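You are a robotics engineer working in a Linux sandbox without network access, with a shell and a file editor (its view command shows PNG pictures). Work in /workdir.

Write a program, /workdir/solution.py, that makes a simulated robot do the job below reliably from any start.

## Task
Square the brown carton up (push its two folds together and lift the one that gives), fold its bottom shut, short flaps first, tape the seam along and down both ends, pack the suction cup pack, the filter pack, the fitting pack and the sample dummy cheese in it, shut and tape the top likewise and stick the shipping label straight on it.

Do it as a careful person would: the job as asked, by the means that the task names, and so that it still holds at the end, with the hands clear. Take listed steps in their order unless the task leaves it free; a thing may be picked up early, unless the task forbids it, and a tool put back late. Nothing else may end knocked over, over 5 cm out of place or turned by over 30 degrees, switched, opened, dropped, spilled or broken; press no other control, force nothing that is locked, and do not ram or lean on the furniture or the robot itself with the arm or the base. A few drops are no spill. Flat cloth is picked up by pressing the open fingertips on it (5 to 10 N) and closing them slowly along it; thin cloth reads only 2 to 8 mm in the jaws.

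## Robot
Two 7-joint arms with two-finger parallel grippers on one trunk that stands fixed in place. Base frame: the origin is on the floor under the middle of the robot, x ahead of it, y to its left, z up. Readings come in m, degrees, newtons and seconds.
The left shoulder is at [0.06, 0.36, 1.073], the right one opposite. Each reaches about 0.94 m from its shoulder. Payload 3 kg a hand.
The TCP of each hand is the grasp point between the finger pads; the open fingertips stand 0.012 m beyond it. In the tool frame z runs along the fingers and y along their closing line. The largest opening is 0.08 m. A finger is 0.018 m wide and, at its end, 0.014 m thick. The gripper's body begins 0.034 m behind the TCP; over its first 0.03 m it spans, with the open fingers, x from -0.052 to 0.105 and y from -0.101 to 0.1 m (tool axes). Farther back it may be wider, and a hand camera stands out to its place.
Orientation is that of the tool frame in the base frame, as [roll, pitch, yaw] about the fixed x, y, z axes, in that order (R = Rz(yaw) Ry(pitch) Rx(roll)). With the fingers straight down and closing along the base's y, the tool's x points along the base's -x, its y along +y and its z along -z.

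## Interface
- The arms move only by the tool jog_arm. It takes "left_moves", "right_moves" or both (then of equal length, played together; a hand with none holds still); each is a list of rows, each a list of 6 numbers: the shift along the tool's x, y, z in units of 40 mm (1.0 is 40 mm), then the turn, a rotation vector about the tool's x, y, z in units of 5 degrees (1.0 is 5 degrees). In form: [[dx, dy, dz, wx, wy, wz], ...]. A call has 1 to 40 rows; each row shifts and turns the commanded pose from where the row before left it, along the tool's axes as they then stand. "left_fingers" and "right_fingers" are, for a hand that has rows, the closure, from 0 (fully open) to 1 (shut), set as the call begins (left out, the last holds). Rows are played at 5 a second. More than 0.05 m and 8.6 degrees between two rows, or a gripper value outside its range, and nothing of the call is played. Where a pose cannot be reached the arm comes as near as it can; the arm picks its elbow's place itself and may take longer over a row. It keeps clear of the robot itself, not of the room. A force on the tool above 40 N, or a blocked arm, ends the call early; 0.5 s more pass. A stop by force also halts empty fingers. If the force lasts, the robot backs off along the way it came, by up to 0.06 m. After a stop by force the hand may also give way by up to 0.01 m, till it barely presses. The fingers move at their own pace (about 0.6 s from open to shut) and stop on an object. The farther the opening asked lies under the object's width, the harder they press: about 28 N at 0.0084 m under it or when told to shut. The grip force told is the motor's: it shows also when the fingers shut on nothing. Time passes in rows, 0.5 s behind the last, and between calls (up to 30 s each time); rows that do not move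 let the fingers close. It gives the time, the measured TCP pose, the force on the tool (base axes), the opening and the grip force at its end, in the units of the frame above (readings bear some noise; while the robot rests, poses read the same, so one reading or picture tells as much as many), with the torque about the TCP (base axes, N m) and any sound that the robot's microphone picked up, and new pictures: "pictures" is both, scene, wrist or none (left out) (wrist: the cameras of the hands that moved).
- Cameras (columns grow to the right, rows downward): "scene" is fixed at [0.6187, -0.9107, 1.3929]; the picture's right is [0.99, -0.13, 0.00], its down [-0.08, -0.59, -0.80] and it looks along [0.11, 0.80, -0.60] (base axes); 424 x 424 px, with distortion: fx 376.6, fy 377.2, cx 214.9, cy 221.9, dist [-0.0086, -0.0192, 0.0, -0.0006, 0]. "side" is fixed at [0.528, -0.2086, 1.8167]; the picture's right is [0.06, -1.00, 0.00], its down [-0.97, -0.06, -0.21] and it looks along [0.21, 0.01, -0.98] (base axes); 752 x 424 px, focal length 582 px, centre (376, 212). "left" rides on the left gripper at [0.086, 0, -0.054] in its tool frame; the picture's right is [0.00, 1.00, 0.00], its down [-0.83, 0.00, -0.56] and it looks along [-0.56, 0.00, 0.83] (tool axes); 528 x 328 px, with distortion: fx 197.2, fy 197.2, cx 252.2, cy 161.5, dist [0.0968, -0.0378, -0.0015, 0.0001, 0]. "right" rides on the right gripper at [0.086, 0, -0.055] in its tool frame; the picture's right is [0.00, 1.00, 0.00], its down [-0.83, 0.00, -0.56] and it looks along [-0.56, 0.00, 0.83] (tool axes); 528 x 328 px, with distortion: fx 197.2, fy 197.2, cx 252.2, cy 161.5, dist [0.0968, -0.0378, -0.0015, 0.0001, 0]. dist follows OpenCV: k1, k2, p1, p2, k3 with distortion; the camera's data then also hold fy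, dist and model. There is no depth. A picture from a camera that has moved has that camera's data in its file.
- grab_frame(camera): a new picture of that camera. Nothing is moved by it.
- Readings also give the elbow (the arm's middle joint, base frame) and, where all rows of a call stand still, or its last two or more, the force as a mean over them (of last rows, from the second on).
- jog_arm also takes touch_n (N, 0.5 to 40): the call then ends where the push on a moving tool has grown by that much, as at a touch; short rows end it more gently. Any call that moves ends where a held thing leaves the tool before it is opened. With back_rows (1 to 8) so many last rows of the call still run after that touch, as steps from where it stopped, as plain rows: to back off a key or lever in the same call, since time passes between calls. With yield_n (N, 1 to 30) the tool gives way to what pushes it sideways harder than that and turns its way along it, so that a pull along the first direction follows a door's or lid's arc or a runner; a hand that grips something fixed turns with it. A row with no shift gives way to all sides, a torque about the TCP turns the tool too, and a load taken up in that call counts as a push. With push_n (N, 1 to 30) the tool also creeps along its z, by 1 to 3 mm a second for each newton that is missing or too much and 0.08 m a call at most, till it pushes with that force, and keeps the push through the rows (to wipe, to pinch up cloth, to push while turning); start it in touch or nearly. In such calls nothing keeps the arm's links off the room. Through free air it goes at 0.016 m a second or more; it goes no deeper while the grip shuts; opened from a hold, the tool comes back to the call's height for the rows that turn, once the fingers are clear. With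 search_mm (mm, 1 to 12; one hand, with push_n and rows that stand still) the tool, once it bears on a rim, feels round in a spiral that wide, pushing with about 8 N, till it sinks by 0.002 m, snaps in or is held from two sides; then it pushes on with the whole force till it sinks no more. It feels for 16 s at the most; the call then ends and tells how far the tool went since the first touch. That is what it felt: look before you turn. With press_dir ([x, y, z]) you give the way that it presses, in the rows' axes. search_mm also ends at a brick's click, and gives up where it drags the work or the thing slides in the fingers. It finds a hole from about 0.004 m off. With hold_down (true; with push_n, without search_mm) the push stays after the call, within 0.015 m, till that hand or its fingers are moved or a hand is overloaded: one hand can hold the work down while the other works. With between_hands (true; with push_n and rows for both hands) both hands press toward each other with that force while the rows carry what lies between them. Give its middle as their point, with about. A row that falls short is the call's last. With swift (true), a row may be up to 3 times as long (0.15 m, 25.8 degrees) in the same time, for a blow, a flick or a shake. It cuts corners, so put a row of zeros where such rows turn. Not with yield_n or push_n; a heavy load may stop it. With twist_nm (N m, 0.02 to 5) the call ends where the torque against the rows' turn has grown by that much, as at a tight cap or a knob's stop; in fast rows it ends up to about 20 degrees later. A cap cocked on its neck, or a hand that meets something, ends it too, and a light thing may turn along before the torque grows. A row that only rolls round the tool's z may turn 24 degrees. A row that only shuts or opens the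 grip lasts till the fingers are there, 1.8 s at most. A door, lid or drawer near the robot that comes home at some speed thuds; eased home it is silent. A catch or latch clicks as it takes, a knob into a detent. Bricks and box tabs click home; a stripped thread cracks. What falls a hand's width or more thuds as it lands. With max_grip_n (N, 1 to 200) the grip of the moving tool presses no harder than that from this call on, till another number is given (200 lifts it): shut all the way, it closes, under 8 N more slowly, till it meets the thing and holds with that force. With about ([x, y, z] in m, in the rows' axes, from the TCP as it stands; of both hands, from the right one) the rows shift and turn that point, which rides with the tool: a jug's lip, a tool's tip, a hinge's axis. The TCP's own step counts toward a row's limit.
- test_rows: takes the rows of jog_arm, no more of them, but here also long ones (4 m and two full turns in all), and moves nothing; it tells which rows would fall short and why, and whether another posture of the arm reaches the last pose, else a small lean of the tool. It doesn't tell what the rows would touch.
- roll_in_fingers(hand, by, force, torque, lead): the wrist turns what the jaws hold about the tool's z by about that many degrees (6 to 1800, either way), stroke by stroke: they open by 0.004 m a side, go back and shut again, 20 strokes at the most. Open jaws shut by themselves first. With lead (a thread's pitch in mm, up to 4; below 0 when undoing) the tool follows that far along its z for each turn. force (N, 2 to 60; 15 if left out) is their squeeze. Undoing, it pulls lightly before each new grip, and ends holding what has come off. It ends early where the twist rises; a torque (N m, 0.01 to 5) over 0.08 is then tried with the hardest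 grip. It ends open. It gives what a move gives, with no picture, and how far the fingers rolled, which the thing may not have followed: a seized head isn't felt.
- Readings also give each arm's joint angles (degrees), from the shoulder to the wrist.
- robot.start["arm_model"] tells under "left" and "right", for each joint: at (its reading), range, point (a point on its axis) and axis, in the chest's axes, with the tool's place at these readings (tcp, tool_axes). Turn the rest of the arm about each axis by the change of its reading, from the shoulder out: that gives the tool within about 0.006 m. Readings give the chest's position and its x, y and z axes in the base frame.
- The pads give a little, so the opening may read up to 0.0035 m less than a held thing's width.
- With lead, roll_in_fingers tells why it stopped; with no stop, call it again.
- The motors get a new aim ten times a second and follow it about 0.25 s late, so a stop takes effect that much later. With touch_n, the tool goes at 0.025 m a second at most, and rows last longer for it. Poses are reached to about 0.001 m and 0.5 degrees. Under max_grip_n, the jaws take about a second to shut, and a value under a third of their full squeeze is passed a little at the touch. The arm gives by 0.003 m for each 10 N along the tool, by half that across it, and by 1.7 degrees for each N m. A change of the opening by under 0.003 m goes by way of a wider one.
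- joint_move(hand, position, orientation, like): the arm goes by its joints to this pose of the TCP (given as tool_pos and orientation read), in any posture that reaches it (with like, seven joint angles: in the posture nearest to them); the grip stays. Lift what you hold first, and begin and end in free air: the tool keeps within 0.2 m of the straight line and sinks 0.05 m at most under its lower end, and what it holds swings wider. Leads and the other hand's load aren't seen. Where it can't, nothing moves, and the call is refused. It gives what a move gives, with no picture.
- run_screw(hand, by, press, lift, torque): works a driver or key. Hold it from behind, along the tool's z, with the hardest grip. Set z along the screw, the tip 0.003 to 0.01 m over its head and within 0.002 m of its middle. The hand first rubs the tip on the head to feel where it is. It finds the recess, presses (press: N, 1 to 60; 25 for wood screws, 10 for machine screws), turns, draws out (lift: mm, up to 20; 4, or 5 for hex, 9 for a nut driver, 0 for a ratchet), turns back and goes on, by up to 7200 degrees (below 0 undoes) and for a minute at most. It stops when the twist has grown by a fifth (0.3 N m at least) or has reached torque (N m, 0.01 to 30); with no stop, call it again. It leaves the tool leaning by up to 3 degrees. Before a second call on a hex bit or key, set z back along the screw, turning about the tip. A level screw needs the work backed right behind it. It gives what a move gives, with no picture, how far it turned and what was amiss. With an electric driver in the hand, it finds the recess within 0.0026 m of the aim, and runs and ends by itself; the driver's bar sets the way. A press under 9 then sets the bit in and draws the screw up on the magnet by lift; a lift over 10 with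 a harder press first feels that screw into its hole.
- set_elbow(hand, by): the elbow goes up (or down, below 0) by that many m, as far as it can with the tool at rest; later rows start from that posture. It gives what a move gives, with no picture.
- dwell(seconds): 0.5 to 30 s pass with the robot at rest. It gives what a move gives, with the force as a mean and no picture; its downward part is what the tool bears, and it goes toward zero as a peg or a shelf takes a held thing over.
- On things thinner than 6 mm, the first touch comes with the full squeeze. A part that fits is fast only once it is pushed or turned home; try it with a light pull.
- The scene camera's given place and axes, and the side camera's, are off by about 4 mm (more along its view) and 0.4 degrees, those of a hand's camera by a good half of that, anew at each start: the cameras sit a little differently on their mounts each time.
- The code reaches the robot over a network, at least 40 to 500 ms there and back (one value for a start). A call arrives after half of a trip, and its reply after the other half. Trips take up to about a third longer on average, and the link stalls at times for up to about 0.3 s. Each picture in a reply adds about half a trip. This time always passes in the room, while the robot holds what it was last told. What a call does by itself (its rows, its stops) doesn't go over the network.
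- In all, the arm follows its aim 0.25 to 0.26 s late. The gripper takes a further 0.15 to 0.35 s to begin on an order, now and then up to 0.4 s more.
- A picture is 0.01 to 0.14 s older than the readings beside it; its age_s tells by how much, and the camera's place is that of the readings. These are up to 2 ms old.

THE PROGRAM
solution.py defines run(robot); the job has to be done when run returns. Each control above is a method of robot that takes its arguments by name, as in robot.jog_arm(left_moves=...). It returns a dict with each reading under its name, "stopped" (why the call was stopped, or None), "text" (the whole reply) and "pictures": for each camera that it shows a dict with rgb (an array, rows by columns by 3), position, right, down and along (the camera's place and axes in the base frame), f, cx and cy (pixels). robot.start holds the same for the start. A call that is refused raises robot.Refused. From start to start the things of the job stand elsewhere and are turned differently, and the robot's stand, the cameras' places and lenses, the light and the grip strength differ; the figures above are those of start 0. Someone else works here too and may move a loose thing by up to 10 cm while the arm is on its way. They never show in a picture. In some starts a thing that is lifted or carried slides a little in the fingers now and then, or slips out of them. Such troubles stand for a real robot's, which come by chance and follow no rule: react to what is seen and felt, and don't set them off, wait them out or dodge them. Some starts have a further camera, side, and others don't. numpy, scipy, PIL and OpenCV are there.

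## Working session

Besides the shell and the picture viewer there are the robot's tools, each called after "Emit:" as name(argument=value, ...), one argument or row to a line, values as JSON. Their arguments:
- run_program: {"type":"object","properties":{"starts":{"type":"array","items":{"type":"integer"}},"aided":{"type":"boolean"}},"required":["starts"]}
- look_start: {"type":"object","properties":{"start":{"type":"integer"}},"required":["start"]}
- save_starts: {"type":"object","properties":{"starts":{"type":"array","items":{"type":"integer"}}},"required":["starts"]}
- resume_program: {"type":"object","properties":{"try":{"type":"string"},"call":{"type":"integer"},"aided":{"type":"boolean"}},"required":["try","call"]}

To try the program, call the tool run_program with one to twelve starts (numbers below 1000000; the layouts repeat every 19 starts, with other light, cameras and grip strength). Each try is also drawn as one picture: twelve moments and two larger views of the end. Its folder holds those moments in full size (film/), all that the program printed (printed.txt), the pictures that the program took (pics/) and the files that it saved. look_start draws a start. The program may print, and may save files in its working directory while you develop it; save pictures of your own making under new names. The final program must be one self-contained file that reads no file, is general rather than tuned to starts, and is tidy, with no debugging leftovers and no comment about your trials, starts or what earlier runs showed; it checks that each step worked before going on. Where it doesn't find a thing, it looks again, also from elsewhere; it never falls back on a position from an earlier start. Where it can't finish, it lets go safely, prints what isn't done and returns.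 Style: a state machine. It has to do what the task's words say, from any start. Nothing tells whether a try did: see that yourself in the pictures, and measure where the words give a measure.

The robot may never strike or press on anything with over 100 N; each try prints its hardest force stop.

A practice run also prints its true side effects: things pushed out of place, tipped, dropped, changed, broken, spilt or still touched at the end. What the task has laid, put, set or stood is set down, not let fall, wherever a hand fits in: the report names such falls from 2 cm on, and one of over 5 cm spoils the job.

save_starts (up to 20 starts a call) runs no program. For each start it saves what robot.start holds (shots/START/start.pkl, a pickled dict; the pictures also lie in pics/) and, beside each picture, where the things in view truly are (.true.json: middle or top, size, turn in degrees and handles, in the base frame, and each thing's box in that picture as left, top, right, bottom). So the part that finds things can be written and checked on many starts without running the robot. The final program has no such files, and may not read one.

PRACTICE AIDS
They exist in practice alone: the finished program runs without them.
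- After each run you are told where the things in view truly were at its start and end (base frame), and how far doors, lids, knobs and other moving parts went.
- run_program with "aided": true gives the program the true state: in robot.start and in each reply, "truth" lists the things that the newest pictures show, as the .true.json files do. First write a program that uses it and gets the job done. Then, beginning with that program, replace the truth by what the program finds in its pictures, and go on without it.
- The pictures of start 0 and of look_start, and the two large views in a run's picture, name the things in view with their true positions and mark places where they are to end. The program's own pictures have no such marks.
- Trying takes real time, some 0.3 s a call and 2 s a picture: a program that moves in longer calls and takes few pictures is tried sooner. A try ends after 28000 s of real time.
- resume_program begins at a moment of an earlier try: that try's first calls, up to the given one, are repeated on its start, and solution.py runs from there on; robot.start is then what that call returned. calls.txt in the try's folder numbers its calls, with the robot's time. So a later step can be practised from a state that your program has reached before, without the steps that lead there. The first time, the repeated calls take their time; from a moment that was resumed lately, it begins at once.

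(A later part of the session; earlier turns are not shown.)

View /workdir/runs/068_start157/film.png

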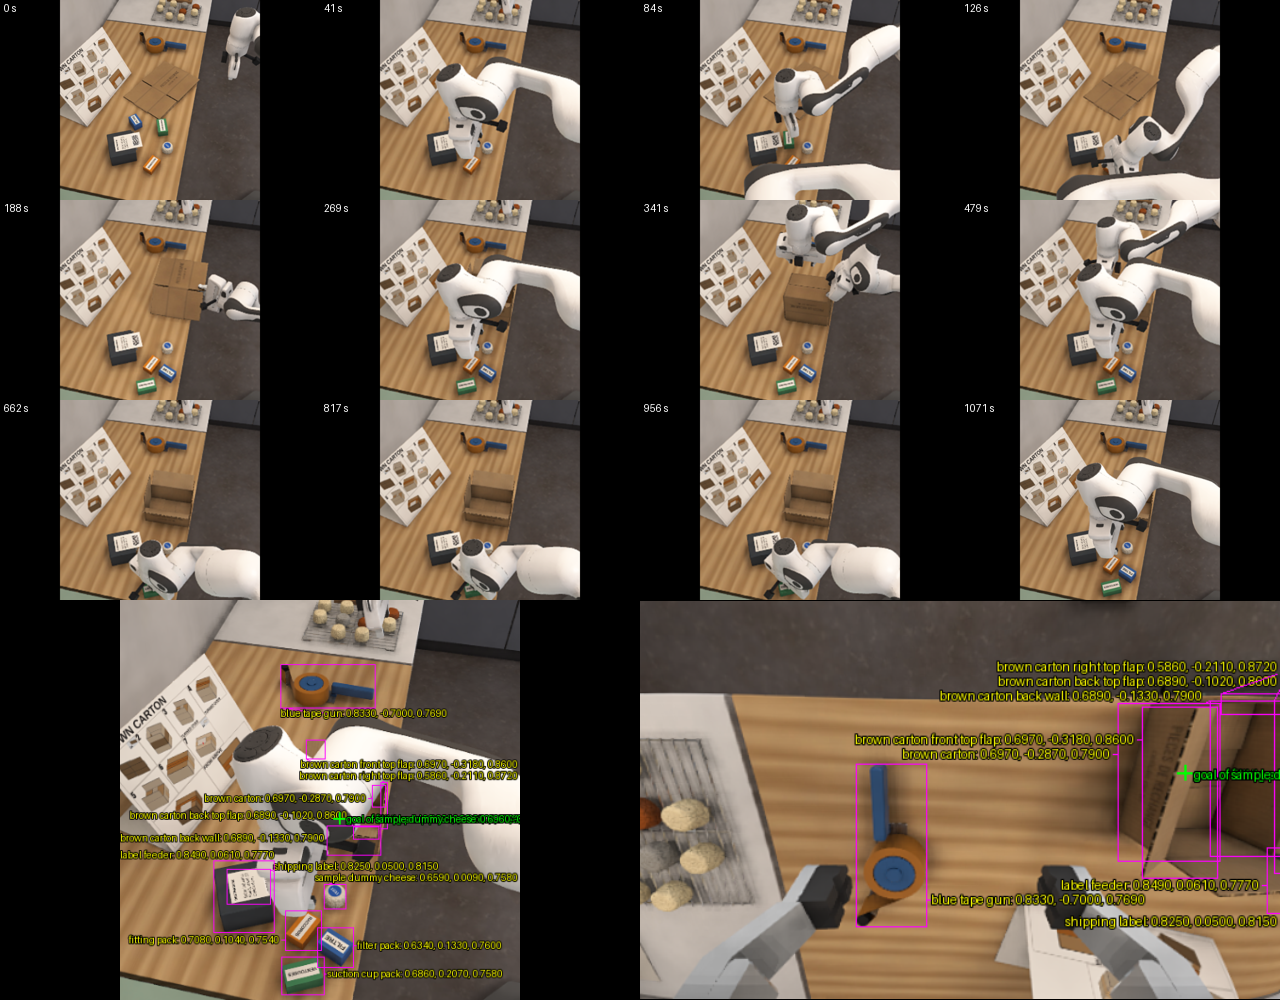

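```bash
cd /workdir && cat src/p5_plan.py
```

```text
# ---------------------------------------------------------------- planning room for the work

class Solid(NamedTuple):
    """An upright block that stands for something which the hands must keep off."""
    place: Place
    half: tuple
    top: float

    def gap(self, points):
        beside, above = self.place.outside(points, self.half), np.asarray(points)[..., 2] - self.top
        return np.hypot(np.maximum(beside, 0), np.maximum(above, 0)) + np.minimum(np.maximum(beside, above), 0)

    def corners(self, floor):
        """Points on its upright edges."""
        spans = [(-half, half) for half in self.half]
        feet = np.array([at_height(self.place.at(a, b), 0) for a, b in product(*spans)])
        return np.vstack([feet + z * Z for z in np.linspace(floor, self.top, 4)])


def block(place, a, b, top):
    """A solid that spans the ranges a and b in the axes of place."""
    return Solid(Place(place.at(np.mean(a), np.mean(b)), place.yaw), (np.ptp(a) / 2, np.ptp(b) / 2), top)


def footprint(place, a, b, pitch=0.01):
    """Points that cover the ranges a and b in the axes of place."""
    along, across = (np.linspace(*r, int(np.ceil(np.ptp(r) / pitch)) + 1) for r in (a, b))
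    return (place.p + along[:, None, None] * place.along + across[None, :, None] * place.across).reshape(-1, 3)


def hand_points(pose, opening):
    """Points on the fingers, the gripper's body, its camera and the wrist."""
    finger = ((0.0, TIP), (0.014, TIP), (0.016, -0.01), (0.033, -0.034))
    points = [(x, s * (opening / 2 + y), z) for x in (-0.009, 0.009) for s in (1, -1) for y, z in finger]
    points += [(x, y, z) for x in (-0.032, 0.032) for y in np.linspace(-0.101, 0.101, 9) for z in (-0.034, -0.09)]
    points += [(x, y, z) for x in (-0.052, 0.06, 0.085, 0.105) for y in (-0.024, 0.024) for z in (-0.035, -0.07)]
    points += [(0.05 * cos(k), 0.05 * sin(k), z) for k in range(0, 360, 60) for z in (-0.13, -0.19)]
    return pose.p[..., None, :] + np.array(points) @ np.swapaxes(pose.R, -1, -2)


def body_gap(poses, points):
    """How far these points are from the gripper's body in each of these poses."""
    beyond = np.abs((points - poses.p[:, None]) @ poses.R + 0.062 * Z) - (0.032, 0.101, 0.028)
    return np.linalg.norm(np.maximum(beyond, 0), axis=-1) + np.minimum(beyond.max(axis=-1), 0)


class Grip(NamedTuple):
    """A way to hold an item: pinched at this width or, with no width, pressed on from above to be slid."""
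    hand: str
    pose: Pose
    width: float

    @property
    def opening(self):
        return min(self.width + 0.022, OPENING) if self.width else 0.004

    @property
    def closure(self):
        return 1 - self.opening / OPENING

    def moved(self, old, new):
        """The same grip on the item when it lies at new instead of old."""
        return self._replace(pose=self.pose.turned(rot(Z, wrap(new.yaw - old.yaw, 180)), old.p).shifted(new.p - old.p))

    def resembles(self, other):
        """Whether the hand takes up much the same room as in the other grip."""
        return norm(self.pose.p - other.pose.p) < 0.02 and np.abs(np.diag(self.pose.R.T @ other.pose.R)).min() > cos(14)


class Site:
    """What is known of the table: its outline, what stands on it and where there is room."""

    MIDDLE, HALF, PITCH = (0.8, -0.25), (0.4, 0.8), 0.005
    SHEET = ((-0.18, 0.18), (-0.124, 0.124))

    def __init__(self, arms, table, shots, items, carton, gun, label):
        self.arms, self.table = arms, table
        self.items, self.carton, self.gun, self.label = items, carton, gun, label
        self.blocked = []
        self.grid = level_grid((*self.MIDDLE, table), self.HALF, self.PITCH)
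        wood = (np.max([s.sample(s.map("wood"), self.grid) for s in shots], axis=0) > 0.4).astype(np.uint8)
        wood = cv2.morphologyEx(wood, cv2.MORPH_OPEN, np.ones((3, 3), np.uint8))
        _, labels, stats, _ = cv2.connectedComponentsWithStats(wood)
        top = np.zeros_like(wood)
        outline = cv2.convexHull(cv2.findNonZero((labels == 1 + stats[1:, cv2.CC_STAT_AREA].argmax()).astype(np.uint8)))
        cv2.fillConvexPoly(top, outline, 1)
        self.inset = self._distance(top)
        middle = np.abs(self.grid[:, 0, 1] + 0.2) < 0.15
        self.edge = float(np.median(self.grid[0, top[middle].argmax(axis=1), 0]))
        strange = (wood == 0) & (self.grid[..., 0] > self.edge + 0.25)
        for solid in self.fixed() + self.loose():
            strange &= solid.place.outside(self.grid, solid.half) > 0.035
        strange = cv2.morphologyEx(strange.astype(np.uint8), cv2.MORPH_OPEN, np.ones((7, 7), np.uint8))
        self.from_strange = self._distance(1 - strange) - self._distance(strange)

    def _distance(self, mask):
        return self.PITCH * cv2.distanceTransform(mask.astype(np.uint8), cv2.DIST_L2, 5)

    def _lookup(self, image, points):
        cell = np.round((np.asarray(points)[..., :2] - self.grid[0, 0, :2]) / self.PITCH).astype(int)
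        return image[np.clip(cell[..., 1], 0, image.shape[0] - 1), np.clip(cell[..., 0], 0, image.shape[1] - 1)]

    def fixed(self):
        """The label feeder and, unless it has fallen somewhere, the tape gun."""
        parts = [(self.label, (-0.036, 0.088), (-0.062, 0.062), 0.077),
                 (self.label, (-0.058, 0), (-0.039, 0.039), 0.077),
                 (self.gun, (-0.062, 0.08), (-0.013, 0.013), 0.045),
                 (self.gun, (0.078, 0.178), (-0.028, 0.082), 0.06),
                 (self.gun, (0.17, 0.25), (-0.048, 0.02), 0.06)]
        return [block(place, a, b, self.table + height) for place, a, b, height in parts if place]

    def loose(self, but=None):
        return [Solid(place, item.half, self.table + item.size[2]) for item, place in self.items.items() if item != but]

    def supposing(self, items):
        """The same site with just these items on it."""
        other = copy(self)
        other.items = items
        return other

    def shut_in(self, item, box):
        """Whether no hand could pinch this item beside the open carton when its turn comes."""
        left = {other: place for other, place in self.items.items() if ITEMS.index(other) >= ITEMS.index(item)}
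        return not self.supposing(left).pinches(item, self.open_box(box))

    def open_box(self, box):
        """The upright carton with its long flaps spread."""
        return [block(box, (-0.11, 0.11), (-0.146, 0.146), self.table + 0.145),
                block(box, (-0.11, 0.11), (-0.08, 0.08), self.table + 0.175)]

    def sheet(self):
        return [block(self.carton, *self.SHEET, self.table + 0.013)]

    def gap(self, points, solids):
        """How far these points are from the solids and from whatever else stands at the back of the table."""
        points = np.asarray(points)
        strange = self._lookup(self.from_strange, points) + 0.4 * np.maximum(points[..., 2] - self.table - 0.03, 0)
        return np.min([strange] + [solid.gap(points) for solid in solids], axis=0)

    def crowding(self, points, margin):
        return float(np.sum(np.maximum(margin - self.gap(points, self.fixed()), 0) ** 2)) * 1e4

    def room(self, hand, poses, opening, solids):
        """The hand's clearance in each of these poses; below 0 also where the arm can't reach it from above."""
        reached = np.minimum(self.arms.slack(hand, poses), self.arms.slack(hand, poses.up(0.09))) > 0
        reached &= self.arms.roll_margin(hand, poses) > 14
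        poses, solids = Pose(poses.p[reached], poses.R[reached]), self.fixed() + solids
        points, corners = hand_points(poses, opening), np.vstack([solid.corners(self.table) for solid in solids])
        over_table = 4 * (points[..., 2] - self.table - 0.002)
        gaps = np.hstack([self.gap(points, solids), body_gap(poses, corners), over_table])
        room = np.full(len(reached), -1.0)
        room[reached] = gaps.min(axis=-1, initial=1.0) - 0.005
        return room

    def work_spot(self):
        """Where the carton is to stand, its seam pointing at the robot."""
        def cost(box):
            points = np.vstack([footprint(box, (-0.11, 0.11), (-0.15, 0.15)),
                                footprint(box, (-0.12, 0.08), (0.15, 0.2)),
                                footprint(box, (-0.11, 0.11), (-0.2, -0.15)),
                                footprint(box, (0.11, 0.17), (-0.06, 0.08))]) + 0.03 * Z
            return self.crowding(points, 0.015) + 400 * (2 * (box.p[0] - 0.7) ** 2 + (box.p[1] + 0.21) ** 2)
        near = max(0.69, self.edge + 0.1)
        return min((Place(np.array([x, y, self.table]), 0.0) for x in near + np.arange(0, 0.031, 0.005)
                    for y in np.arange(-0.25, -0.169, 0.005)), key=cost)

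    def squaring_spot(self):
        """Where the flat carton is to lie so that each hand can get at one of its folds."""
        def cost(sheet):
            points = np.vstack([footprint(sheet, *self.SHEET),
                                footprint(sheet, (-0.23, -0.18), (-0.1, 0.1)) + 0.045 * Z,
                                footprint(sheet, (-0.31, -0.23), (-0.025, 0.025)) + 0.045 * Z,
                                footprint(sheet, (0.18, 0.225), (-0.05, 0.05)),
                                footprint(sheet, (0.18, 0.275), (-0.1, 0.1)) + 0.035 * Z])
            slack = self.arms.slack("left", pointing(sheet.at(-0.175), sheet.along, 90))
            return (self.crowding(points, 0.012) + 1e5 * max(0.012 - slack, 0) ** 2
                    + 200 * (2 * (sheet.p[0] - 0.66) ** 2 + (sheet.p[1] + 0.28) ** 2))
        near = max(0.635, self.edge + 0.055)
        return min((Place(np.array([x, y, self.table]), -90.0) for x in near + np.arange(0, 0.061, 0.01)
                    for y in np.arange(-0.36, -0.199, 0.01)), key=cost)

    def slide_route(self, goal):
        """Places through which the flat carton slides to goal without brushing anything."""
        def route(aside, turned):
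            via = Place((self.carton.p + goal.p) / 2 + aside, self.carton.yaw + turned * (goal.yaw - self.carton.yaw))
            return [Place(a.p + f * (b.p - a.p), a.yaw + f * (b.yaw - a.yaw))
                    for a, b in ((self.carton, via), (via, goal)) for f in np.linspace(0.2, 1, 5)]

        def cost(places):
            length = sum(norm(b.p - a.p) for a, b in zip([self.carton] + places, places))
            over_edge = sum(max(self.edge + 0.05 - place.p[0], 0) for place in places)
            swept = sum(self.crowding(footprint(place, *self.SHEET, 0.015), 0.012) for place in places)
            return swept + 200 * over_edge + 10 * length + abs(places[4].yaw - (self.carton.yaw + goal.yaw) / 2) / 200
        shifts = np.arange(-0.06, 0.061, 0.03)
        return min((route(x * X + y * Y, turned) for x in shifts for y in shifts for turned in (0, 0.5, 1)), key=cost)

    def work_zone(self, box, sheet):
        """The part of the table that squaring, standing up and shutting the carton need."""
        tall = self.table + 1
        return [block(box, (-0.2, 0.2), (-0.2, 0.165), tall),
                block(sheet, (-0.195, 0.2), (-0.135, 0.135), tall),
                block(sheet, (-0.225, 0.0), (-0.065, 0.065), tall),
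                block(sheet, (-0.2, 0.0), (-0.3, -0.1), tall)]

    def _ranked(self, options, solids):
        """The grips out of these (cost, grip) that fit and haven't proved blocked, best first."""
        options, ranked = [option for option in options if not any(map(option[1].resembles, self.blocked))], []
        for hand, opening in sorted({(grip.hand, grip.opening) for _, grip in options}):
            group = [(cost, grip) for cost, grip in options if (grip.hand, grip.opening) == (hand, opening)]
            poses = stack([grip.pose for _, grip in group])
            rooms, margins = self.room(hand, poses, opening, solids), self.arms.roll_margin(hand, poses)
            ranked += [(cost - 1500 * min(room, 0.012) - 0.05 * min(margin, 90), grip)
                       for (cost, grip), room, margin in zip(group, rooms, margins) if room > 0]
        return [grip for _, grip in sorted(ranked, key=lambda pair: pair[0])]

    def pinches(self, item, solids):
        """Ways for either hand to pinch an item where it lies."""
        place, options = self.items[item], []
        if item.on_end:
            return []
        for turn in range(0, 360, 20) if item.round else (0, 180) if item.size[0] > 0.065 else (0, 180, 90, 270):
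            lengthwise = not item.round and turn % 180 == 90
            way = heading(place.yaw + turn)
            for lean in (0, 10, -10, 18, -18, -26, -34, -42):
                for depth in (0.02, 0.013):
                    for aside in (0,) if item.round or lengthwise else (0, 0.012, -0.012):
                        pose = pointing(place.at(0, 0, item.size[2] - depth) + aside * way, way, 90 - lean)
                        cost = abs(lean) + 25 * lengthwise + 600 * abs(aside) - 800 * depth
                        options += [(cost, Grip(hand, pose, item.size[0 if lengthwise else 1])) for hand in HANDS]
        return self._ranked(options, self.loose(item) + solids)

    def presses(self, top, solids, hands=HANDS):
        """Ways for these hands to set a corner of their fingertips on this point of a thing's top."""
        options = []
        for lean, toward in [(0, 0), *product((12, 22, 32, 44), range(0, 360, 30))]:
            for spin in range(0, 360, 30):
                R = rot(heading(toward), lean) @ frame(-Z, heading(spin))
                corner = np.array([*(-np.clip(10 * R[2, :2], -1, 1) * (0.009, 0.016)), TIP])
                options += [(lean, Grip(hand, Pose(top - R @ corner, R), 0.0)) for hand in hands]
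        return self._ranked(options, solids)

    def _packing_poses(self, item, spots, yaws):
        """For each place of an item the upright poses that pinch it across, as packing needs them."""
        turns = np.arange(0, 360, 30) if item.round else np.array([0, 180])
        ways = np.radians(np.asarray(yaws, float)[:, None] + turns)
        ways = np.stack([np.cos(ways), np.sin(ways), 0 * ways], axis=-1)
        points = np.asarray(spots)[:, None] - item.aside * ways + (item.size[2] - item.depth + TIP) * Z
        R = np.stack([-ways, np.cross(Z, ways), 0 * ways - Z], axis=-1)
        return Pose(points.reshape(-1, 3), R.reshape(-1, 3, 3))

    def packing_grip(self, item, box):
        place = self.items[item]
        if item.on_end:
            return None
        options = [(0, Grip("right", Pose(p, R), item.size[1]))
                   for p, R in zip(*self._packing_poses(item, [place.p], [place.yaw]))]
        return next(iter(self._ranked(options, self.loose(item) + self.open_box(box))), None)

    def _free_places(self, item, keep_off, turns):
        """Middles and turns with which the item would lie on the table, clear of all else; and its room there."""
        place = self.items[item]
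        spots = level_grid((0.72, 0.12, self.table), (0.18, 0.24), 0.012).reshape(-1, 3)
        spots = spots[self._lookup(self.inset, spots) > item.half[1]]
        found = []
        for turn in turns:
            rims = spots[:, None] + footprint(Place(0 * X, place.yaw + turn), *item.spans, 0.025)
            room = np.minimum(self.gap(rims, self.fixed() + self.loose(item)), self._lookup(self.inset, rims))
            free = np.minimum(room - 0.014, np.min([solid.gap(rims) for solid in keep_off], axis=0)).min(axis=1) > 0
            found.append((spots[free], np.full(free.sum(), turn), room.min(axis=1)[free]))
        return [np.concatenate(part) for part in zip(*found)]

    def carry(self, item, box, keep_off, solids, to_pack):
        """A pinch and a new place for an item: near, and if need be or can be ready for packing."""
        place, others = self.items[item], self.loose(item)
        spots, turns, rooms = self._free_places(item, keep_off, range(-82, 83, 15))
        if not len(spots):
            return None
        poses = self._packing_poses(item, spots, place.yaw + turns)
        opening = Grip("right", None, item.size[1]).opening
        ready = np.minimum(self.room("right", poses, opening, others + self.open_box(box)) - 0.004,
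                           self.arms.slack("right", poses.up(0.09)) - 0.006).reshape(len(spots), -1).max(axis=1)
        costs = (np.linalg.norm(spots - place.p, axis=1) + np.abs(turns) / 3000 - 4 * np.minimum(rooms, 0.04)
                 + np.where(ready > 0, -10 * np.minimum(ready, 0.015), 0.4 + 2 * np.maximum(0.08 - spots[:, 1], 0)))
        order = [i for i in np.argsort(costs) if ready[i] > 0 or not to_pack]
        spins = Rotation.from_rotvec(np.radians(turns)[:, None] * Z).as_matrix()
        grips = self.pinches(item, solids)
        for part in (order[:300], order[300:2500]):
            for grip in [g for hand in HANDS for g in [g for g in grips if g.hand == hand][:24:4]] if part else []:
                ends = Pose(spots[part] + spins[part] @ (grip.pose.p - place.p), spins[part] @ grip.pose.R)
                fits = self.room(grip.hand, ends, grip.opening, others + solids) > 0
                if fits.any():
                    best = part[fits.argmax()]
                    return grip, Place(spots[best], place.yaw + turns[best])
        return None

    def low_way(self, item, grip, goal, solids):
        """Whether an item can be carried straight to goal, just above the other items."""
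        old, others = self.items[item], self.loose(item) + solids
        turn = wrap(goal.yaw - old.yaw, 180)
        places = [Place(old.p + f * (goal.p - old.p), old.yaw + f * turn) for f in np.linspace(0, 1, 12)]
        poses = stack([grip.moved(old, place).pose.up(LIFT) for place in places])
        under = np.vstack([footprint(place, *item.spans) for place in places]) + LIFT * Z
        clear = self.gap(under, self.fixed() + others).min() > 0.008
        return clear and self.room(grip.hand, poses, grip.opening, others).min() > 0

    def slide(self, item, keep_off, solids, anyhow=True):
        """A press and a new place for an item that no pinch can take away: one where a pinch can, or else roomier."""
        place, others = self.items[item], self.fixed() + self.loose(item) + keep_off
        rim = footprint(place, *item.spans, 0.012)
        least = min(self.gap(rim, others).min() - 0.002, 0.008)
        options = []
        for step in [length * heading(k) for length in (0.05, 0.08, 0.11, 0.14) for k in range(0, 360, 15)]:
            clear = all(self.gap(rim + f * step, others).min() > least for f in np.linspace(0.125, 1, 8))
            if clear and self._lookup(self.inset, rim + step).min() > 0.02:
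                room = min(self.gap(rim + step + 0.05 * Z, others).min(), self.gap(rim + step, others).min() + 0.03)
                after = self.supposing({**self.items, item: Place(place.p + step, place.yaw)})
                freed = bool(after.pinches(item, solids))
                if freed or anyhow:
                    options.append((norm(place.p + step - (0.68, 0.1, self.table)) - 2 * min(room, 0.08) - freed, step))
        steps, solids = [step for _, step in sorted(options, key=lambda option: option[0])], self.loose(item) + solids
        outer = [(0.65 * item.half[0] * cos(k), 0.55 * item.half[1] * sin(k)) for k in (0, 180, 90, 270)]
        for a, b in [(0, 0), *outer] if steps else []:
            for step, grip in product(steps, self.presses(place.at(a, b, item.size[2]), solids)[:40]):
                way = stack([grip.pose.shifted(f * step) for f in (0.33, 0.67, 1)])
                if self.room(grip.hand, way, grip.opening, solids).min() > 0:
                    return grip, Place(place.p + step, place.yaw)
        return None

    def gun_push(self, pose, gun, face, goal, solids):
        """A press on a fallen gun, and the hand's way that tips it off its edge or slides it into the open; or None."""
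        def handy(spot):
            place = Place(spot - 0.09 * gun.along, gun.yaw)
            on_table = self._lookup(self.inset, [place.at(0.03), place.at(0.128)]).min() > 0.04
            in_reach = self.arms.slack("right", pointing(place.at(-0.02, 0, 0.05), place.along, 90)) > -0.02
            return on_table and in_reach and self.gun_turn(place, face or 1, goal, solids, 0.008)

        def room_to_fall(way):
            spot = at_height(pose.p + 0.1 * way, self.table)
            return min(self.gap(spot, solids), self._lookup(self.inset, spot), 0.05) - 0.05 * norm(spot - goal)

        spots = sorted(level_grid(goal, (0.12, 0.09), 0.015).reshape(-1, 3), key=lambda spot: norm(spot - goal))
        step = next(filter(handy, spots), goal) - gun.at(0.09)
        slide = [f * step[1] * Y + max(3 * f - 2, 0) * step[0] * X for f in np.linspace(0, 1, 7)]
        tip = np.outer(np.linspace(0, 0.1, 7), max((-pose.R[:, 2], pose.R[:, 2]), key=room_to_fall))
        roll, roller = pose.p - 0.007 * abs(face) * pose.R[:, 1], pose.p + pose.R @ GunModel.ROLLER
        options = [(roll + 0.03 * Z, slide), (roller + 0.03 * Z, slide)]
        for top, shifts in options if face else [(roll + 0.054 * Z, tip), (roller + 0.012 * Z, slide)]:
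            for grip in self.presses(top, solids, ["right"]):
                way = [grip.pose.shifted(shift) for shift in shifts]
                forearm = self.gap(self.arms.forearm("right", stack(way)), solids).min()
                if forearm > 0.055 and self.room("right", stack(way), grip.opening, solids).min() > 0:
                    return grip, way
        return None

    def gun_turn(self, gun, face, goal, solids, spare=0.0):
        """A pinch at the end of a fallen gun's handle, the gun's place at goal with its hub up, and the hand there."""
        def pinch(place, tilt, camera):
            axes = frame(place.along * sin(tilt) - Z * cos(tilt), camera * place.along)
            return Pose(place.at(-0.041, 0, 0.024), axes)

        head = block(gun, (0.05, 0.25), (-0.085, 0.085), self.table + 0.06)
        for yaw, camera, tilt in product((0, -25), (-face, face), (12, 26, 0, -15)):
            place = Place(goal - 0.09 * heading(yaw), yaw)
            start, end = pinch(gun, tilt, camera), pinch(place, 15, camera * face)
            room = (self.room("right", stack([start]), 0.05, solids + [head]),
                    self.room("right", stack([end]), 0.05, solids))
            if np.min(room) > spare and self.arms.slack("right", start) > spare:
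                return Grip("right", start, 0.024), place, end
        return None

    def label_grip(self, hand):
        """The pose that pinches the label's overhanging edge from the front."""
        way = self.label.along
        return Pose(self.label.at(-0.054, 0, 0.084), frame(way * cos(38) - Z * sin(38), SIDE[hand] * self.label.across))

    def label_plan(self, box, spare):
        """The hand that fetches the label, and where the shut carton must stand so that both hands get at it."""
        for shift in np.arange(0, 0.34, 0.02):
            moved = Place(box.p + shift * Y, box.yaw)
            solid = block(moved, (-0.11, 0.11), (-0.08, 0.08), box.p[2] + 0.003)
            for hand in HANDS:
                pose, presser = self.label_grip(hand), OTHER[hand]
                way = stack([pose, pose.shifted(-0.04 * self.label.along), pose.up(0.06)])
                if (self.arms.slack(hand, way).min() > 0.003 and solid.gap(hand_points(way, 0.04)).min() > 0.008
                        and self.arms.slack(presser, on_label(label_place(moved), presser, 0.042, 0.025)) > spare):
                    return hand, moved
        raise Setback("no hand can get at the label")
```

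```bash
cd /workdir && sed -n 1,420p src/p6_job.py
```

```text
# ---------------------------------------------------------------- poses at the carton and with the tape gun
# A standing carton is a Place at the height of its long flaps' hinges, heading along its seam.

def resting(hand, beside=-0.2):
    """Where an idle hand waits while the other one works at y = beside."""
    out = max(0.18 if hand == "left" else 0.6, SIDE[hand] * beside + 0.38)
    return pointing(np.array([0.66, SIDE[hand] * out, 1.07]), X, 105)


def on_flap(hinge, inward, fold, r, way, dip, face=1):
    """Fingertips on a flap's outer (1) or inner (-1) face, r from its hinge, when it is folded in by fold."""
    normal = face * (Z * sin(fold) - inward * cos(fold))
    pose = pointing(hinge + r * (inward * sin(fold) + Z * cos(fold)), way, dip)
    return pose.shifted(normal * (0.002 + 0.009 * abs(normal @ pose.R[:, 0])))


def on_long_flap(box, hand, a, fold, r, dip, face=1):
    inward = -SIDE[hand] * box.across
    return on_flap(box.at(a, SIDE[hand] * 0.076), inward, fold, r, inward, dip, face)


def long_flap_way(box, hand):
    """The poses in which a hand folds its long flap in. It slides toward the hinge, which holds the carton down."""
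    stages = [(-66, 0.058, 48), (-40, 0.066, 44), (-20, 0.0605, 40), (0, 0.055, 38), (20, 0.051, 38),
              (40, 0.049, 38), (60, 0.048, 38), (75, 0.048, 38), (90, 0.048, 38)]
    return [on_long_flap(box, hand, 0.02 if hand == "left" else 0.04, *stage) for stage in stages]


def on_short_flap(box, hand, fold, r):
    """The left hand works on the near short flap and the right one on the far one."""
    inward, dip = SIDE[hand] * box.along, 45 if hand == "left" else 90
    return on_flap(box.at(-SIDE[hand] * 0.103, 0, -0.004), inward, fold, r, box.along, dip)


def on_wall(box, hand, half, dip, roll=0.0):
    """Open fingertips on the middle of a long wall, the carton being rolled about the line between the hands."""
    middle, inward = box.at(0, 0, -0.047), -SIDE[hand] * box.across
    pose = pointing(middle - inward * (half + 0.009 * abs(sin(dip))), inward, dip)
    return pose.turned(rot(box.across, roll), middle)


def label_place(box):
    """Where the label belongs: on the right half of the top, lengthwise."""
    return Place(box.at(0, -0.03), box.yaw)


def on_label(label, hand, a, h):
    """Fingertips over a label on the shut carton; the left hand leans to get that far."""
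    pose = pointing(label.at(a, 0, h), -label.along, 75)
    return pose if hand == "right" else pose.turned(rot(label.along, -25), pose.tip).up(0.005)


def on_handle(middle, to_head, side, tilt):
    """The hand on the gun's handle, coming from that side of the gun and tilted toward its head."""
    return Pose(middle + 0.026 * to_head, frame(to_head * sin(tilt) - side * cos(tilt), -to_head))


def on_lying_gun(gun, tilt=22):
    return on_handle(gun.at(0, 0, 0.029), gun.along, Z, tilt)


def on_gun(roller, way, lean, tilt, length):
    """The hand that holds the gun's roller at this place, the gun leaning ahead in the way it is drawn."""
    to_head, to_roll = -Z * cos(lean) - way * sin(lean), Z * sin(lean) - way * cos(lean)
    return on_handle(roller - length * to_head + 0.033 * to_roll, to_head, np.cross(to_head, to_roll), tilt)


# ---------------------------------------------------------------- the job

class Job:
    """The state machine. Each state does one step, checks it and returns the next state."""

    TABLE_GUESS = 0.74
    WIDTH, FLOOR = 0.153, 0.008
    GUN_WEIGHT = 4.0
    ROLLER_PUSH = 6.0
    END_LEAN = 51
    TAPE_LEG = {False: 0.048, True: 0.043}
    RIM = {False: 0.172, True: 0.098}
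    DAB_CLOSURE = {"left": 0.95, "right": 0.6}
    # After a setback in a state: the state to go on with, how often, and the hands that let go for it, last first.
    RETRIES = {
        "survey": ("survey", 1, HANDS),
        "clear_room": ("clear_room", 6, HANDS),
        "lay_straight": ("lay_straight", 3, HANDS),
        "square_up": ("lay_straight", 3, HANDS),
        "true_up": ("true_up", 3, HANDS),
        "spread_flaps": ("see_again", 3, HANDS),
        "fold_short_flaps": ("see_again", 3, HANDS),
        "fold_left_flap": ("see_again", 3, HANDS[::-1]),
        "fold_right_flap": ("fold_right_flap", 3, ["right"]),
        "hold_flaps": ("see_again", 3, HANDS),
        "see_seam": ("see_again", 3, HANDS),
        "take_gun": ("take_gun", 5, ["right"]),
        "aim_gun": ("return_gun", 3, []),
        "tape_far_half": ("shift_hold", 2, []),
        "shift_hold": ("tape_near_half", 2, []),
        "tape_near_half": ("cut_tape", 2, []),
        "cut_tape": ("cut_tape", 4, []),
        "taping": ("return_gun", 3, ["left"]),
        "return_gun": ("return_gun", 4, []),
        "fetch_gun": ("fetch_gun", 3, HANDS),
        "check_tape": ("see_again", 2, HANDS),
        "turn_over": ("see_again", 2, HANDS),
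        "pack": ("check_packed", 8, HANDS),
        "check_packed": ("check_packed", 2, HANDS),
        "take_label": ("take_label", 3, HANDS),
        "lay_label": ("take_label", 2, HANDS),
        "pin_label": ("press_label", 1, HANDS),
        "press_label": ("press_label", 1, HANDS),
    }
    TAPING = ("tape_far_half", "shift_hold", "tape_near_half", "cut_tape")

    def __init__(self, robot):
        self.robot, self.arms = robot, Arms(robot)
        self.table, self.mount, self.wood = self.TABLE_GUESS, {}, {}
        self.cruise = 1.08
        self.site = self.spot = self.sheet_spot = self.lying = None
        self.box, self.skew, self.flaps, self.upright = None, 0.0, "up", False
        self.gun_home, self.gun_tilt, self.gun_length, self.roller_height = None, 0.0, 0.0, 0.0
        self.load, self.labeller, self.dragged, self.packed = None, None, None, []
        self.tries, self.setbacks = Counter(), Counter()
        self.undone = dict.fromkeys(["square the carton up", "shut and tape its bottom",
                                     *("pack the " + item.name for item in ITEMS),
                                     "shut and tape its top", "stick the label on"])

    def run(self):
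        state = self.survey
        while state:
            self.tries[state.__name__] += 1
            try:
                state = state()
            except Exception as setback:
                print(f"{state.__name__}: {setback}")
                state = self.recover(state.__name__)
        print("Not done: " + "; ".join(self.undone) if self.undone else "The job is done.")

    def done(self, step):
        self.undone.pop(step, None)

    # ------------------------------------------------------------ after a setback

    def recover(self, name):
        """Frees the hands and gives the state to go on with, or None to give up."""
        if name in self.TAPING and not (self.holds("right") and self.setbacks[name] < self.RETRIES[name][1]):
            name = "taping"
        self.setbacks[name] += 1
        following, limit, hands = self.RETRIES.get(name, (None, 0, HANDS))
        go_on = self.setbacks[name] <= limit
        if not go_on and name in ("take_gun", "return_gun", "fetch_gun") and self.flaps == "taped":
            following, hands, go_on = "check_tape", HANDS, True
        for hand in reversed(hands if go_on else HANDS):
            for step in (self.put_back, self.open_and_rise, self.stand_by):
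                try:
                    self.arms.true_up(hand)
                    step(hand)
                except (Setback, self.robot.Refused) as setback:
                    print(f"while letting go: {setback}")
        if "left" in hands and self.flaps == "shut":
            self.flaps = "ajar"
        return getattr(self, following) if go_on else None

    def holds(self, hand):
        return bool(self.load) and self.load.hand == hand and self.arms.width(hand) > 0.6 * self.load.width

    def put_back(self, hand):
        """Sets down what the hand still holds: where it came from or, if it is the carton, straight below."""
        arms, pose = self.arms, self.arms.aim[hand]
        if self.holds(hand) and self.load.pose is None:
            arms.go(hand, pose.up(-0.05), touch_n=2.5, step=0.004)
        elif self.holds(hand):
            if norm((pose.p - self.load.pose.p)[:2]) > 0.02:
                arms.go(hand, arms.within_reach(hand, pose.up(0.1)))
                self.travel(**{hand: self.load.pose.up(0.04)})
            self.set_down(self.load)
        if self.load and self.load.hand == hand:
            self.load = None

    def open_and_rise(self, hand):
        arms, pose = self.arms, self.arms.aim[hand]
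        arms.grip(hand, max(1 - (arms.width(hand) + 0.02) / OPENING, 0), max_grip_n=200)
        if pose.p[2] < self.cruise:
            arms.go(hand, arms.within_reach(hand, pose.shifted(0.015 * Z - 0.04 * pose.R[:, 2])), step=0.015)

    def see_again(self):
        """Looks for the carton anew and takes the work on its flaps up where it broke off."""
        self.see_box()
        states = {"half shut": self.fold_left_flap, "ajar": self.fold_right_flap, "taped": self.turn_over}
        return states.get(self.flaps, self.spread_flaps)

    # ------------------------------------------------------------ moving about and looking

    def travel(self, lf=None, rf=None, **goals):
        """Takes hands up, across above everything on the table and down to these poses."""
        arms, ways = self.arms, {}
        for hand, goal in goals.items():
            over = [pose.at_height(max(pose.p[2], self.cruise)) for pose in (arms.aim[hand], goal)]
            ways[hand] = [arms.within_reach(hand, pose) for pose in over] + [goal]
        arms.move(**ways, lf=lf, rf=rf, step=0.046, turn=8.1)
        arms.true_up(*goals)

    def stand_by(self, *hands, beside=-0.2):
        """Takes idle hands aside, well clear of work at y = beside, and out of a wound posture."""
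        arms, goals = self.arms, {}
        for hand in hands:
            here, rest = arms.aim[hand].p, resting(hand, beside)
            if here[2] < rest.p[2] - 0.01 or SIDE[hand] * (rest.p[1] - here[1]) > 0.02:
                goals[hand] = rest
        stuck = False
        try:
            if goals:
                self.travel(**goals)
        except Setback:
            stuck = True
            if any(arms.pose(hand).p[2] < self.cruise - 0.02 for hand in goals):
                raise
        for hand in hands:
            if arms.wound(hand) or stuck and hand in goals:
                arms.swing_to(hand, resting(hand, beside))

    def reach_in(self, force=6, **goals):
        """The last bit of an approach, which nothing may stop."""
        stopped = self.arms.move(**goals, touch_n=force, step=0.005)
        if stopped and max(norm(self.arms.pose(hand).p - goal.p) for hand, goal in goals.items()) > 0.004:
            raise Setback("a hand met something on its way in")

    def look(self, hand):
        """A picture from a hand's camera. The first one, with the fingers open, also calibrates it."""
        picture, tool = self.robot.grab_frame(camera=hand)["pictures"][hand], self.arms.pose(hand)
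        if hand not in self.mount:
            self.mount[hand] = Shot(picture, tool).find_mount(Shot(self.robot.start["pictures"][hand], tool))
            self.wood[hand] = Shot(picture, tool).wood(self.table)
        return Shot(picture, tool, self.mount[hand]).balance(self.wood[hand])

    def look_from(self, hand, x, y, z=1.07, way=X):
        pose = self.arms.within_reach(hand, pointing(np.array([x, y, z]), way, 105))
        self.travel(**{hand: pose, hand[0] + "f": 0})
        return self.look(hand)

    def search(self, name, find, views, shots=()):
        """What find sees in these pictures, or else from one of these views (hand, x, y)."""
        found = find(shots) if shots else None
        for hand, x, y in views:
            if found is None:
                self.stand_by(OTHER[hand], beside=y)
                found = find([self.look_from(hand, x, y)])
        if found is None:
            raise Setback(f"the {name} is not to be seen")
        return found

    def on_table(self, x, y):
        return np.array([x, y, self.table])

    def see_item(self, item, shots=()):
        return self.search(item.name, lambda s: item.find(s, self.on_table(0.72, 0.05), (0.22, 0.33)),
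                           [("left", 0.66, 0.16), ("left", 0.74, 0.05), ("right", 0.7, -0.1), ("left", 0.6, 0.28),
                            ("right", 0.66, -0.35)], shots)

    def see_sheet(self, shots=()):
        return self.search("flat carton", lambda s: FLAT_CARTON.find(s, self.on_table(0.72, -0.3), (0.16, 0.2)),
                           [("right", 0.66, -0.28), ("right", 0.72, -0.36), ("right", 0.6, -0.2)], shots)

    def see_gun(self):
        """The tape gun, if it lies ready to be taken; else None. The left hand may be holding flaps."""
        views = [(*self.site.gun.at(0.05)[:2], self.table + 0.24), (0.66, -0.6), (0.72, -0.52), (0.68, -0.72)]
        for view in views:
            gun = find_gun([self.look_from("right", *view)], self.on_table(0.78, -0.58), (0.22, 0.28))
            if gun:
                return gun if self.lies_ready(gun) else None
        return None

    def lies_ready(self, gun, spare=0.0):
        room = min(self.box.p[1] - max(gun.p[1], gun.at(0.128)[1]) - 0.19, gun.p[0] - 0.56,
                   self.arms.slack("right", on_lying_gun(gun).up(0.11)))
        return room > spare and abs(wrap(gun.yaw)) < 50 - 400 * spare

    def see_fallen_gun(self):
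        """Looks behind and beside the carton for the gun, and gives its pose."""
        y, shots = self.box.p[1], []
        for view in ((0.78, y + 0.02), (0.8, y - 0.1, 1.07, Y), (0.78, y - 0.12), (0.62, y - 0.2), (0.68, -0.58)):
            shots.append(self.look_from("right", *view))
            for solid in [Solid(self.box, (0.112, 0.082), self.box.p[2] + 0.006), *self.site.loose()]:
                shots[-1].hide(solid.corners(self.table))
        pose = GunModel().find(shots, self.on_table(0.76, -0.42), (0.26, 0.42))
        if pose is None:
            raise Setback("the tape gun is not to be seen")
        return pose

    def see_label(self, shots=()):
        return self.search("label", lambda s: LABEL.find(s, self.on_table(0.88, 0.05), (0.13, 0.25)),
                           [("left", 0.74, 0.1), ("right", 0.74, -0.1), ("left", 0.74, 0.22)], shots)

    def locate_box(self, shot):
        """Takes the standing carton's place from this picture, looking farther afield if it isn't plain nearby."""
        for reach, least in ((0.03 if self.flaps == "up" else 0.018, 0.46), (0.11, 0.35)):
            box, skew = find_box(shot, self.box, self.skew, self.flaps, reach)
            if box.score > least:
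                self.box, self.skew = box, skew
                return True
        return False

    def see_box(self, way=X):
        """Looks down at the standing carton and gives the picture."""
        self.stand_by("left", beside=self.box.p[1])
        for aside, above in ((0.0, 0.17), (-0.05, 0.22)):
            shot = self.look_from("right", *self.box.at(0, aside, above), way)
            if self.locate_box(shot):
                return shot
        raise Setback("the carton is not to be seen")

    # ------------------------------------------------------------ making room

    def survey(self):
        arms = self.arms
        arms.move(**{hand: arms.aim[hand].at_height(self.cruise) for hand in HANDS}, lf=0, rf=0)
        for hand in reversed(HANDS):
            arms.swing_to(hand, resting(hand))
        right, left = self.look("right"), self.look("left")
        middle = self.look_from("right", 0.66, -0.25)
        self.feel_table(self.see_sheet([middle]))
        items = {item: self.see_item(item, [left, middle]) for item in ITEMS}
        gun = self.search("tape gun", lambda shots: find_gun(shots, self.on_table(0.78, -0.6), (0.2, 0.24)),
                          [("right", 0.72, -0.52), ("right", 0.68, -0.72)], [right])
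        self.site = Site(arms, self.table, [left, middle, right], items, self.see_sheet([middle]), gun,
                         self.see_label([left, middle]))
        self.spot, self.sheet_spot = self.site.work_spot(), self.site.squaring_spot()
        self.cruise = self.table + 0.2
        return self.clear_room

    def feel_table(self, sheet):
        """Finds the table's height by touching the flat carton."""
        pose = pointing(sheet.at(0, 0, 0.013), sheet.across, 90)
        self.travel(right=self.arms.within_reach("right", pose.up(0.03)))
        if not self.arms.go("right", self.arms.aim["right"].up(-0.06), touch_n=3, step=0.005):
            raise Setback("the table is not to be felt")
        self.table = self.arms.pose("right").tip[2] - 0.013
        self.arms.go("right", self.arms.aim["right"].up(0.1))

    def clear_room(self):
        """Moves one item that is in the way of the carton, or that the carton would shut in."""
        site = self.site
        sweep = [block(place, (-0.19, 0.19), (-0.134, 0.134), 2) for place in site.slide_route(self.sheet_spot)[1:]]
        zone = site.work_zone(self.spot, self.sheet_spot) + sweep
        in_way = [item for item, place in site.items.items()
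                  if min(solid.gap(footprint(place, *item.spans)).min() for solid in zone) < -0.004]
        shut_in = [item for item in ITEMS
                   if item not in in_way and self.tries[item.name] < 2 and site.shut_in(item, self.spot)]
        plans = (lambda item: site.carry(item, self.spot, zone + site.sheet(), site.sheet(), False),
                 lambda item: site.slide(item, site.sheet(), site.sheet(), item in in_way))
        for plan in plans if self.tries["clear_room"] < 16 else ():
            for item in in_way + shut_in:
                move = plan(item)
                if move:
                    self.shift_item(item, *move, site.sheet())
                    return self.clear_room
        if in_way:
            raise Setback(f"the {in_way[0].name} can't be moved out of the way")
        return self.lay_straight

    def hover(self, item, grip):
        """Looks at an item from just above a grip. Gives the grip put right, or None if the item has moved."""
        hand, old, size = grip.hand, self.site.items[item], item.size
        self.stand_by(OTHER[hand], beside=grip.pose.p[1])
        self.travel(**{hand: grip.pose.up(0.09), hand[0] + "f": 0})
        new = self.site.items[item] = item.find([self.look(hand)], old.p, (0.13, 0.13)) or self.see_item(item)
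        if norm(new.p - old.p) > 0.012 or abs(wrap(new.yaw - old.yaw, 180)) > 10 or item.size != size:
            return None
        return grip.moved(old, new)

    def pick(self, grip):
        arms, hand = self.arms, grip.hand
        try:
            self.travel_down(hand, grip.pose, grip.closure)
            self.reach_in(**{hand: grip.pose})
        except Setback:
            self.site.blocked.append(grip)
            raise
        self.load = grip
        arms.grip(hand, 1)
        self.check_grip()
        arms.go(hand, grip.pose.up(LIFT), step=0.015)
        self.check_grip()

    def travel_down(self, hand, pose, closure):
        self.arms.go(hand, [self.arms.within_reach(hand, pose.up(0.09)), pose.up(0.032)], closure, step=0.015)

    def check_grip(self):
        hand, _, width = self.load
        if not -0.006 < self.arms.width(hand) - width < 0.004:
            raise Setback(f"the {hand} hand's jaws read {self.arms.width(hand):.3f} m instead of {width:.3f} m")

    def set_down(self, grip):
        """Lowers the load till the table bears it, and lets go."""
        self.arms.go(grip.hand, grip.pose.up(-0.008), touch_n=3, step=0.004)
        self.arms.grip(grip.hand, grip.closure)
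        self.load = None

    def shift_item(self, item, grip, goal, solids):
        """Carries or slides an item to a new place and looks where it has come to lie."""
        arms, hand = self.arms, grip.hand
        end = grip.moved(self.site.items[item], goal)
        self.stand_by(OTHER[hand], beside=end.pose.p[1])
        grip = self.hover(item, grip)
        if grip is None:
            return
        if grip.width:
            low = self.site.low_way(item, grip, goal, solids)
            self.pick(grip)
            if low:
                arms.go(hand, [end.pose.up(LIFT), end.pose.up(0.016)], step=0.025)
            else:
                self.travel(**{hand: end.pose.up(0.016)})
            self.load = end
            self.check_grip()
            self.set_down(end)
        else:
            self.travel_down(hand, grip.pose.up(-0.02), grip.closure)
            if not arms.go(hand, grip.pose.up(-0.025), touch_n=2, step=0.004):
```

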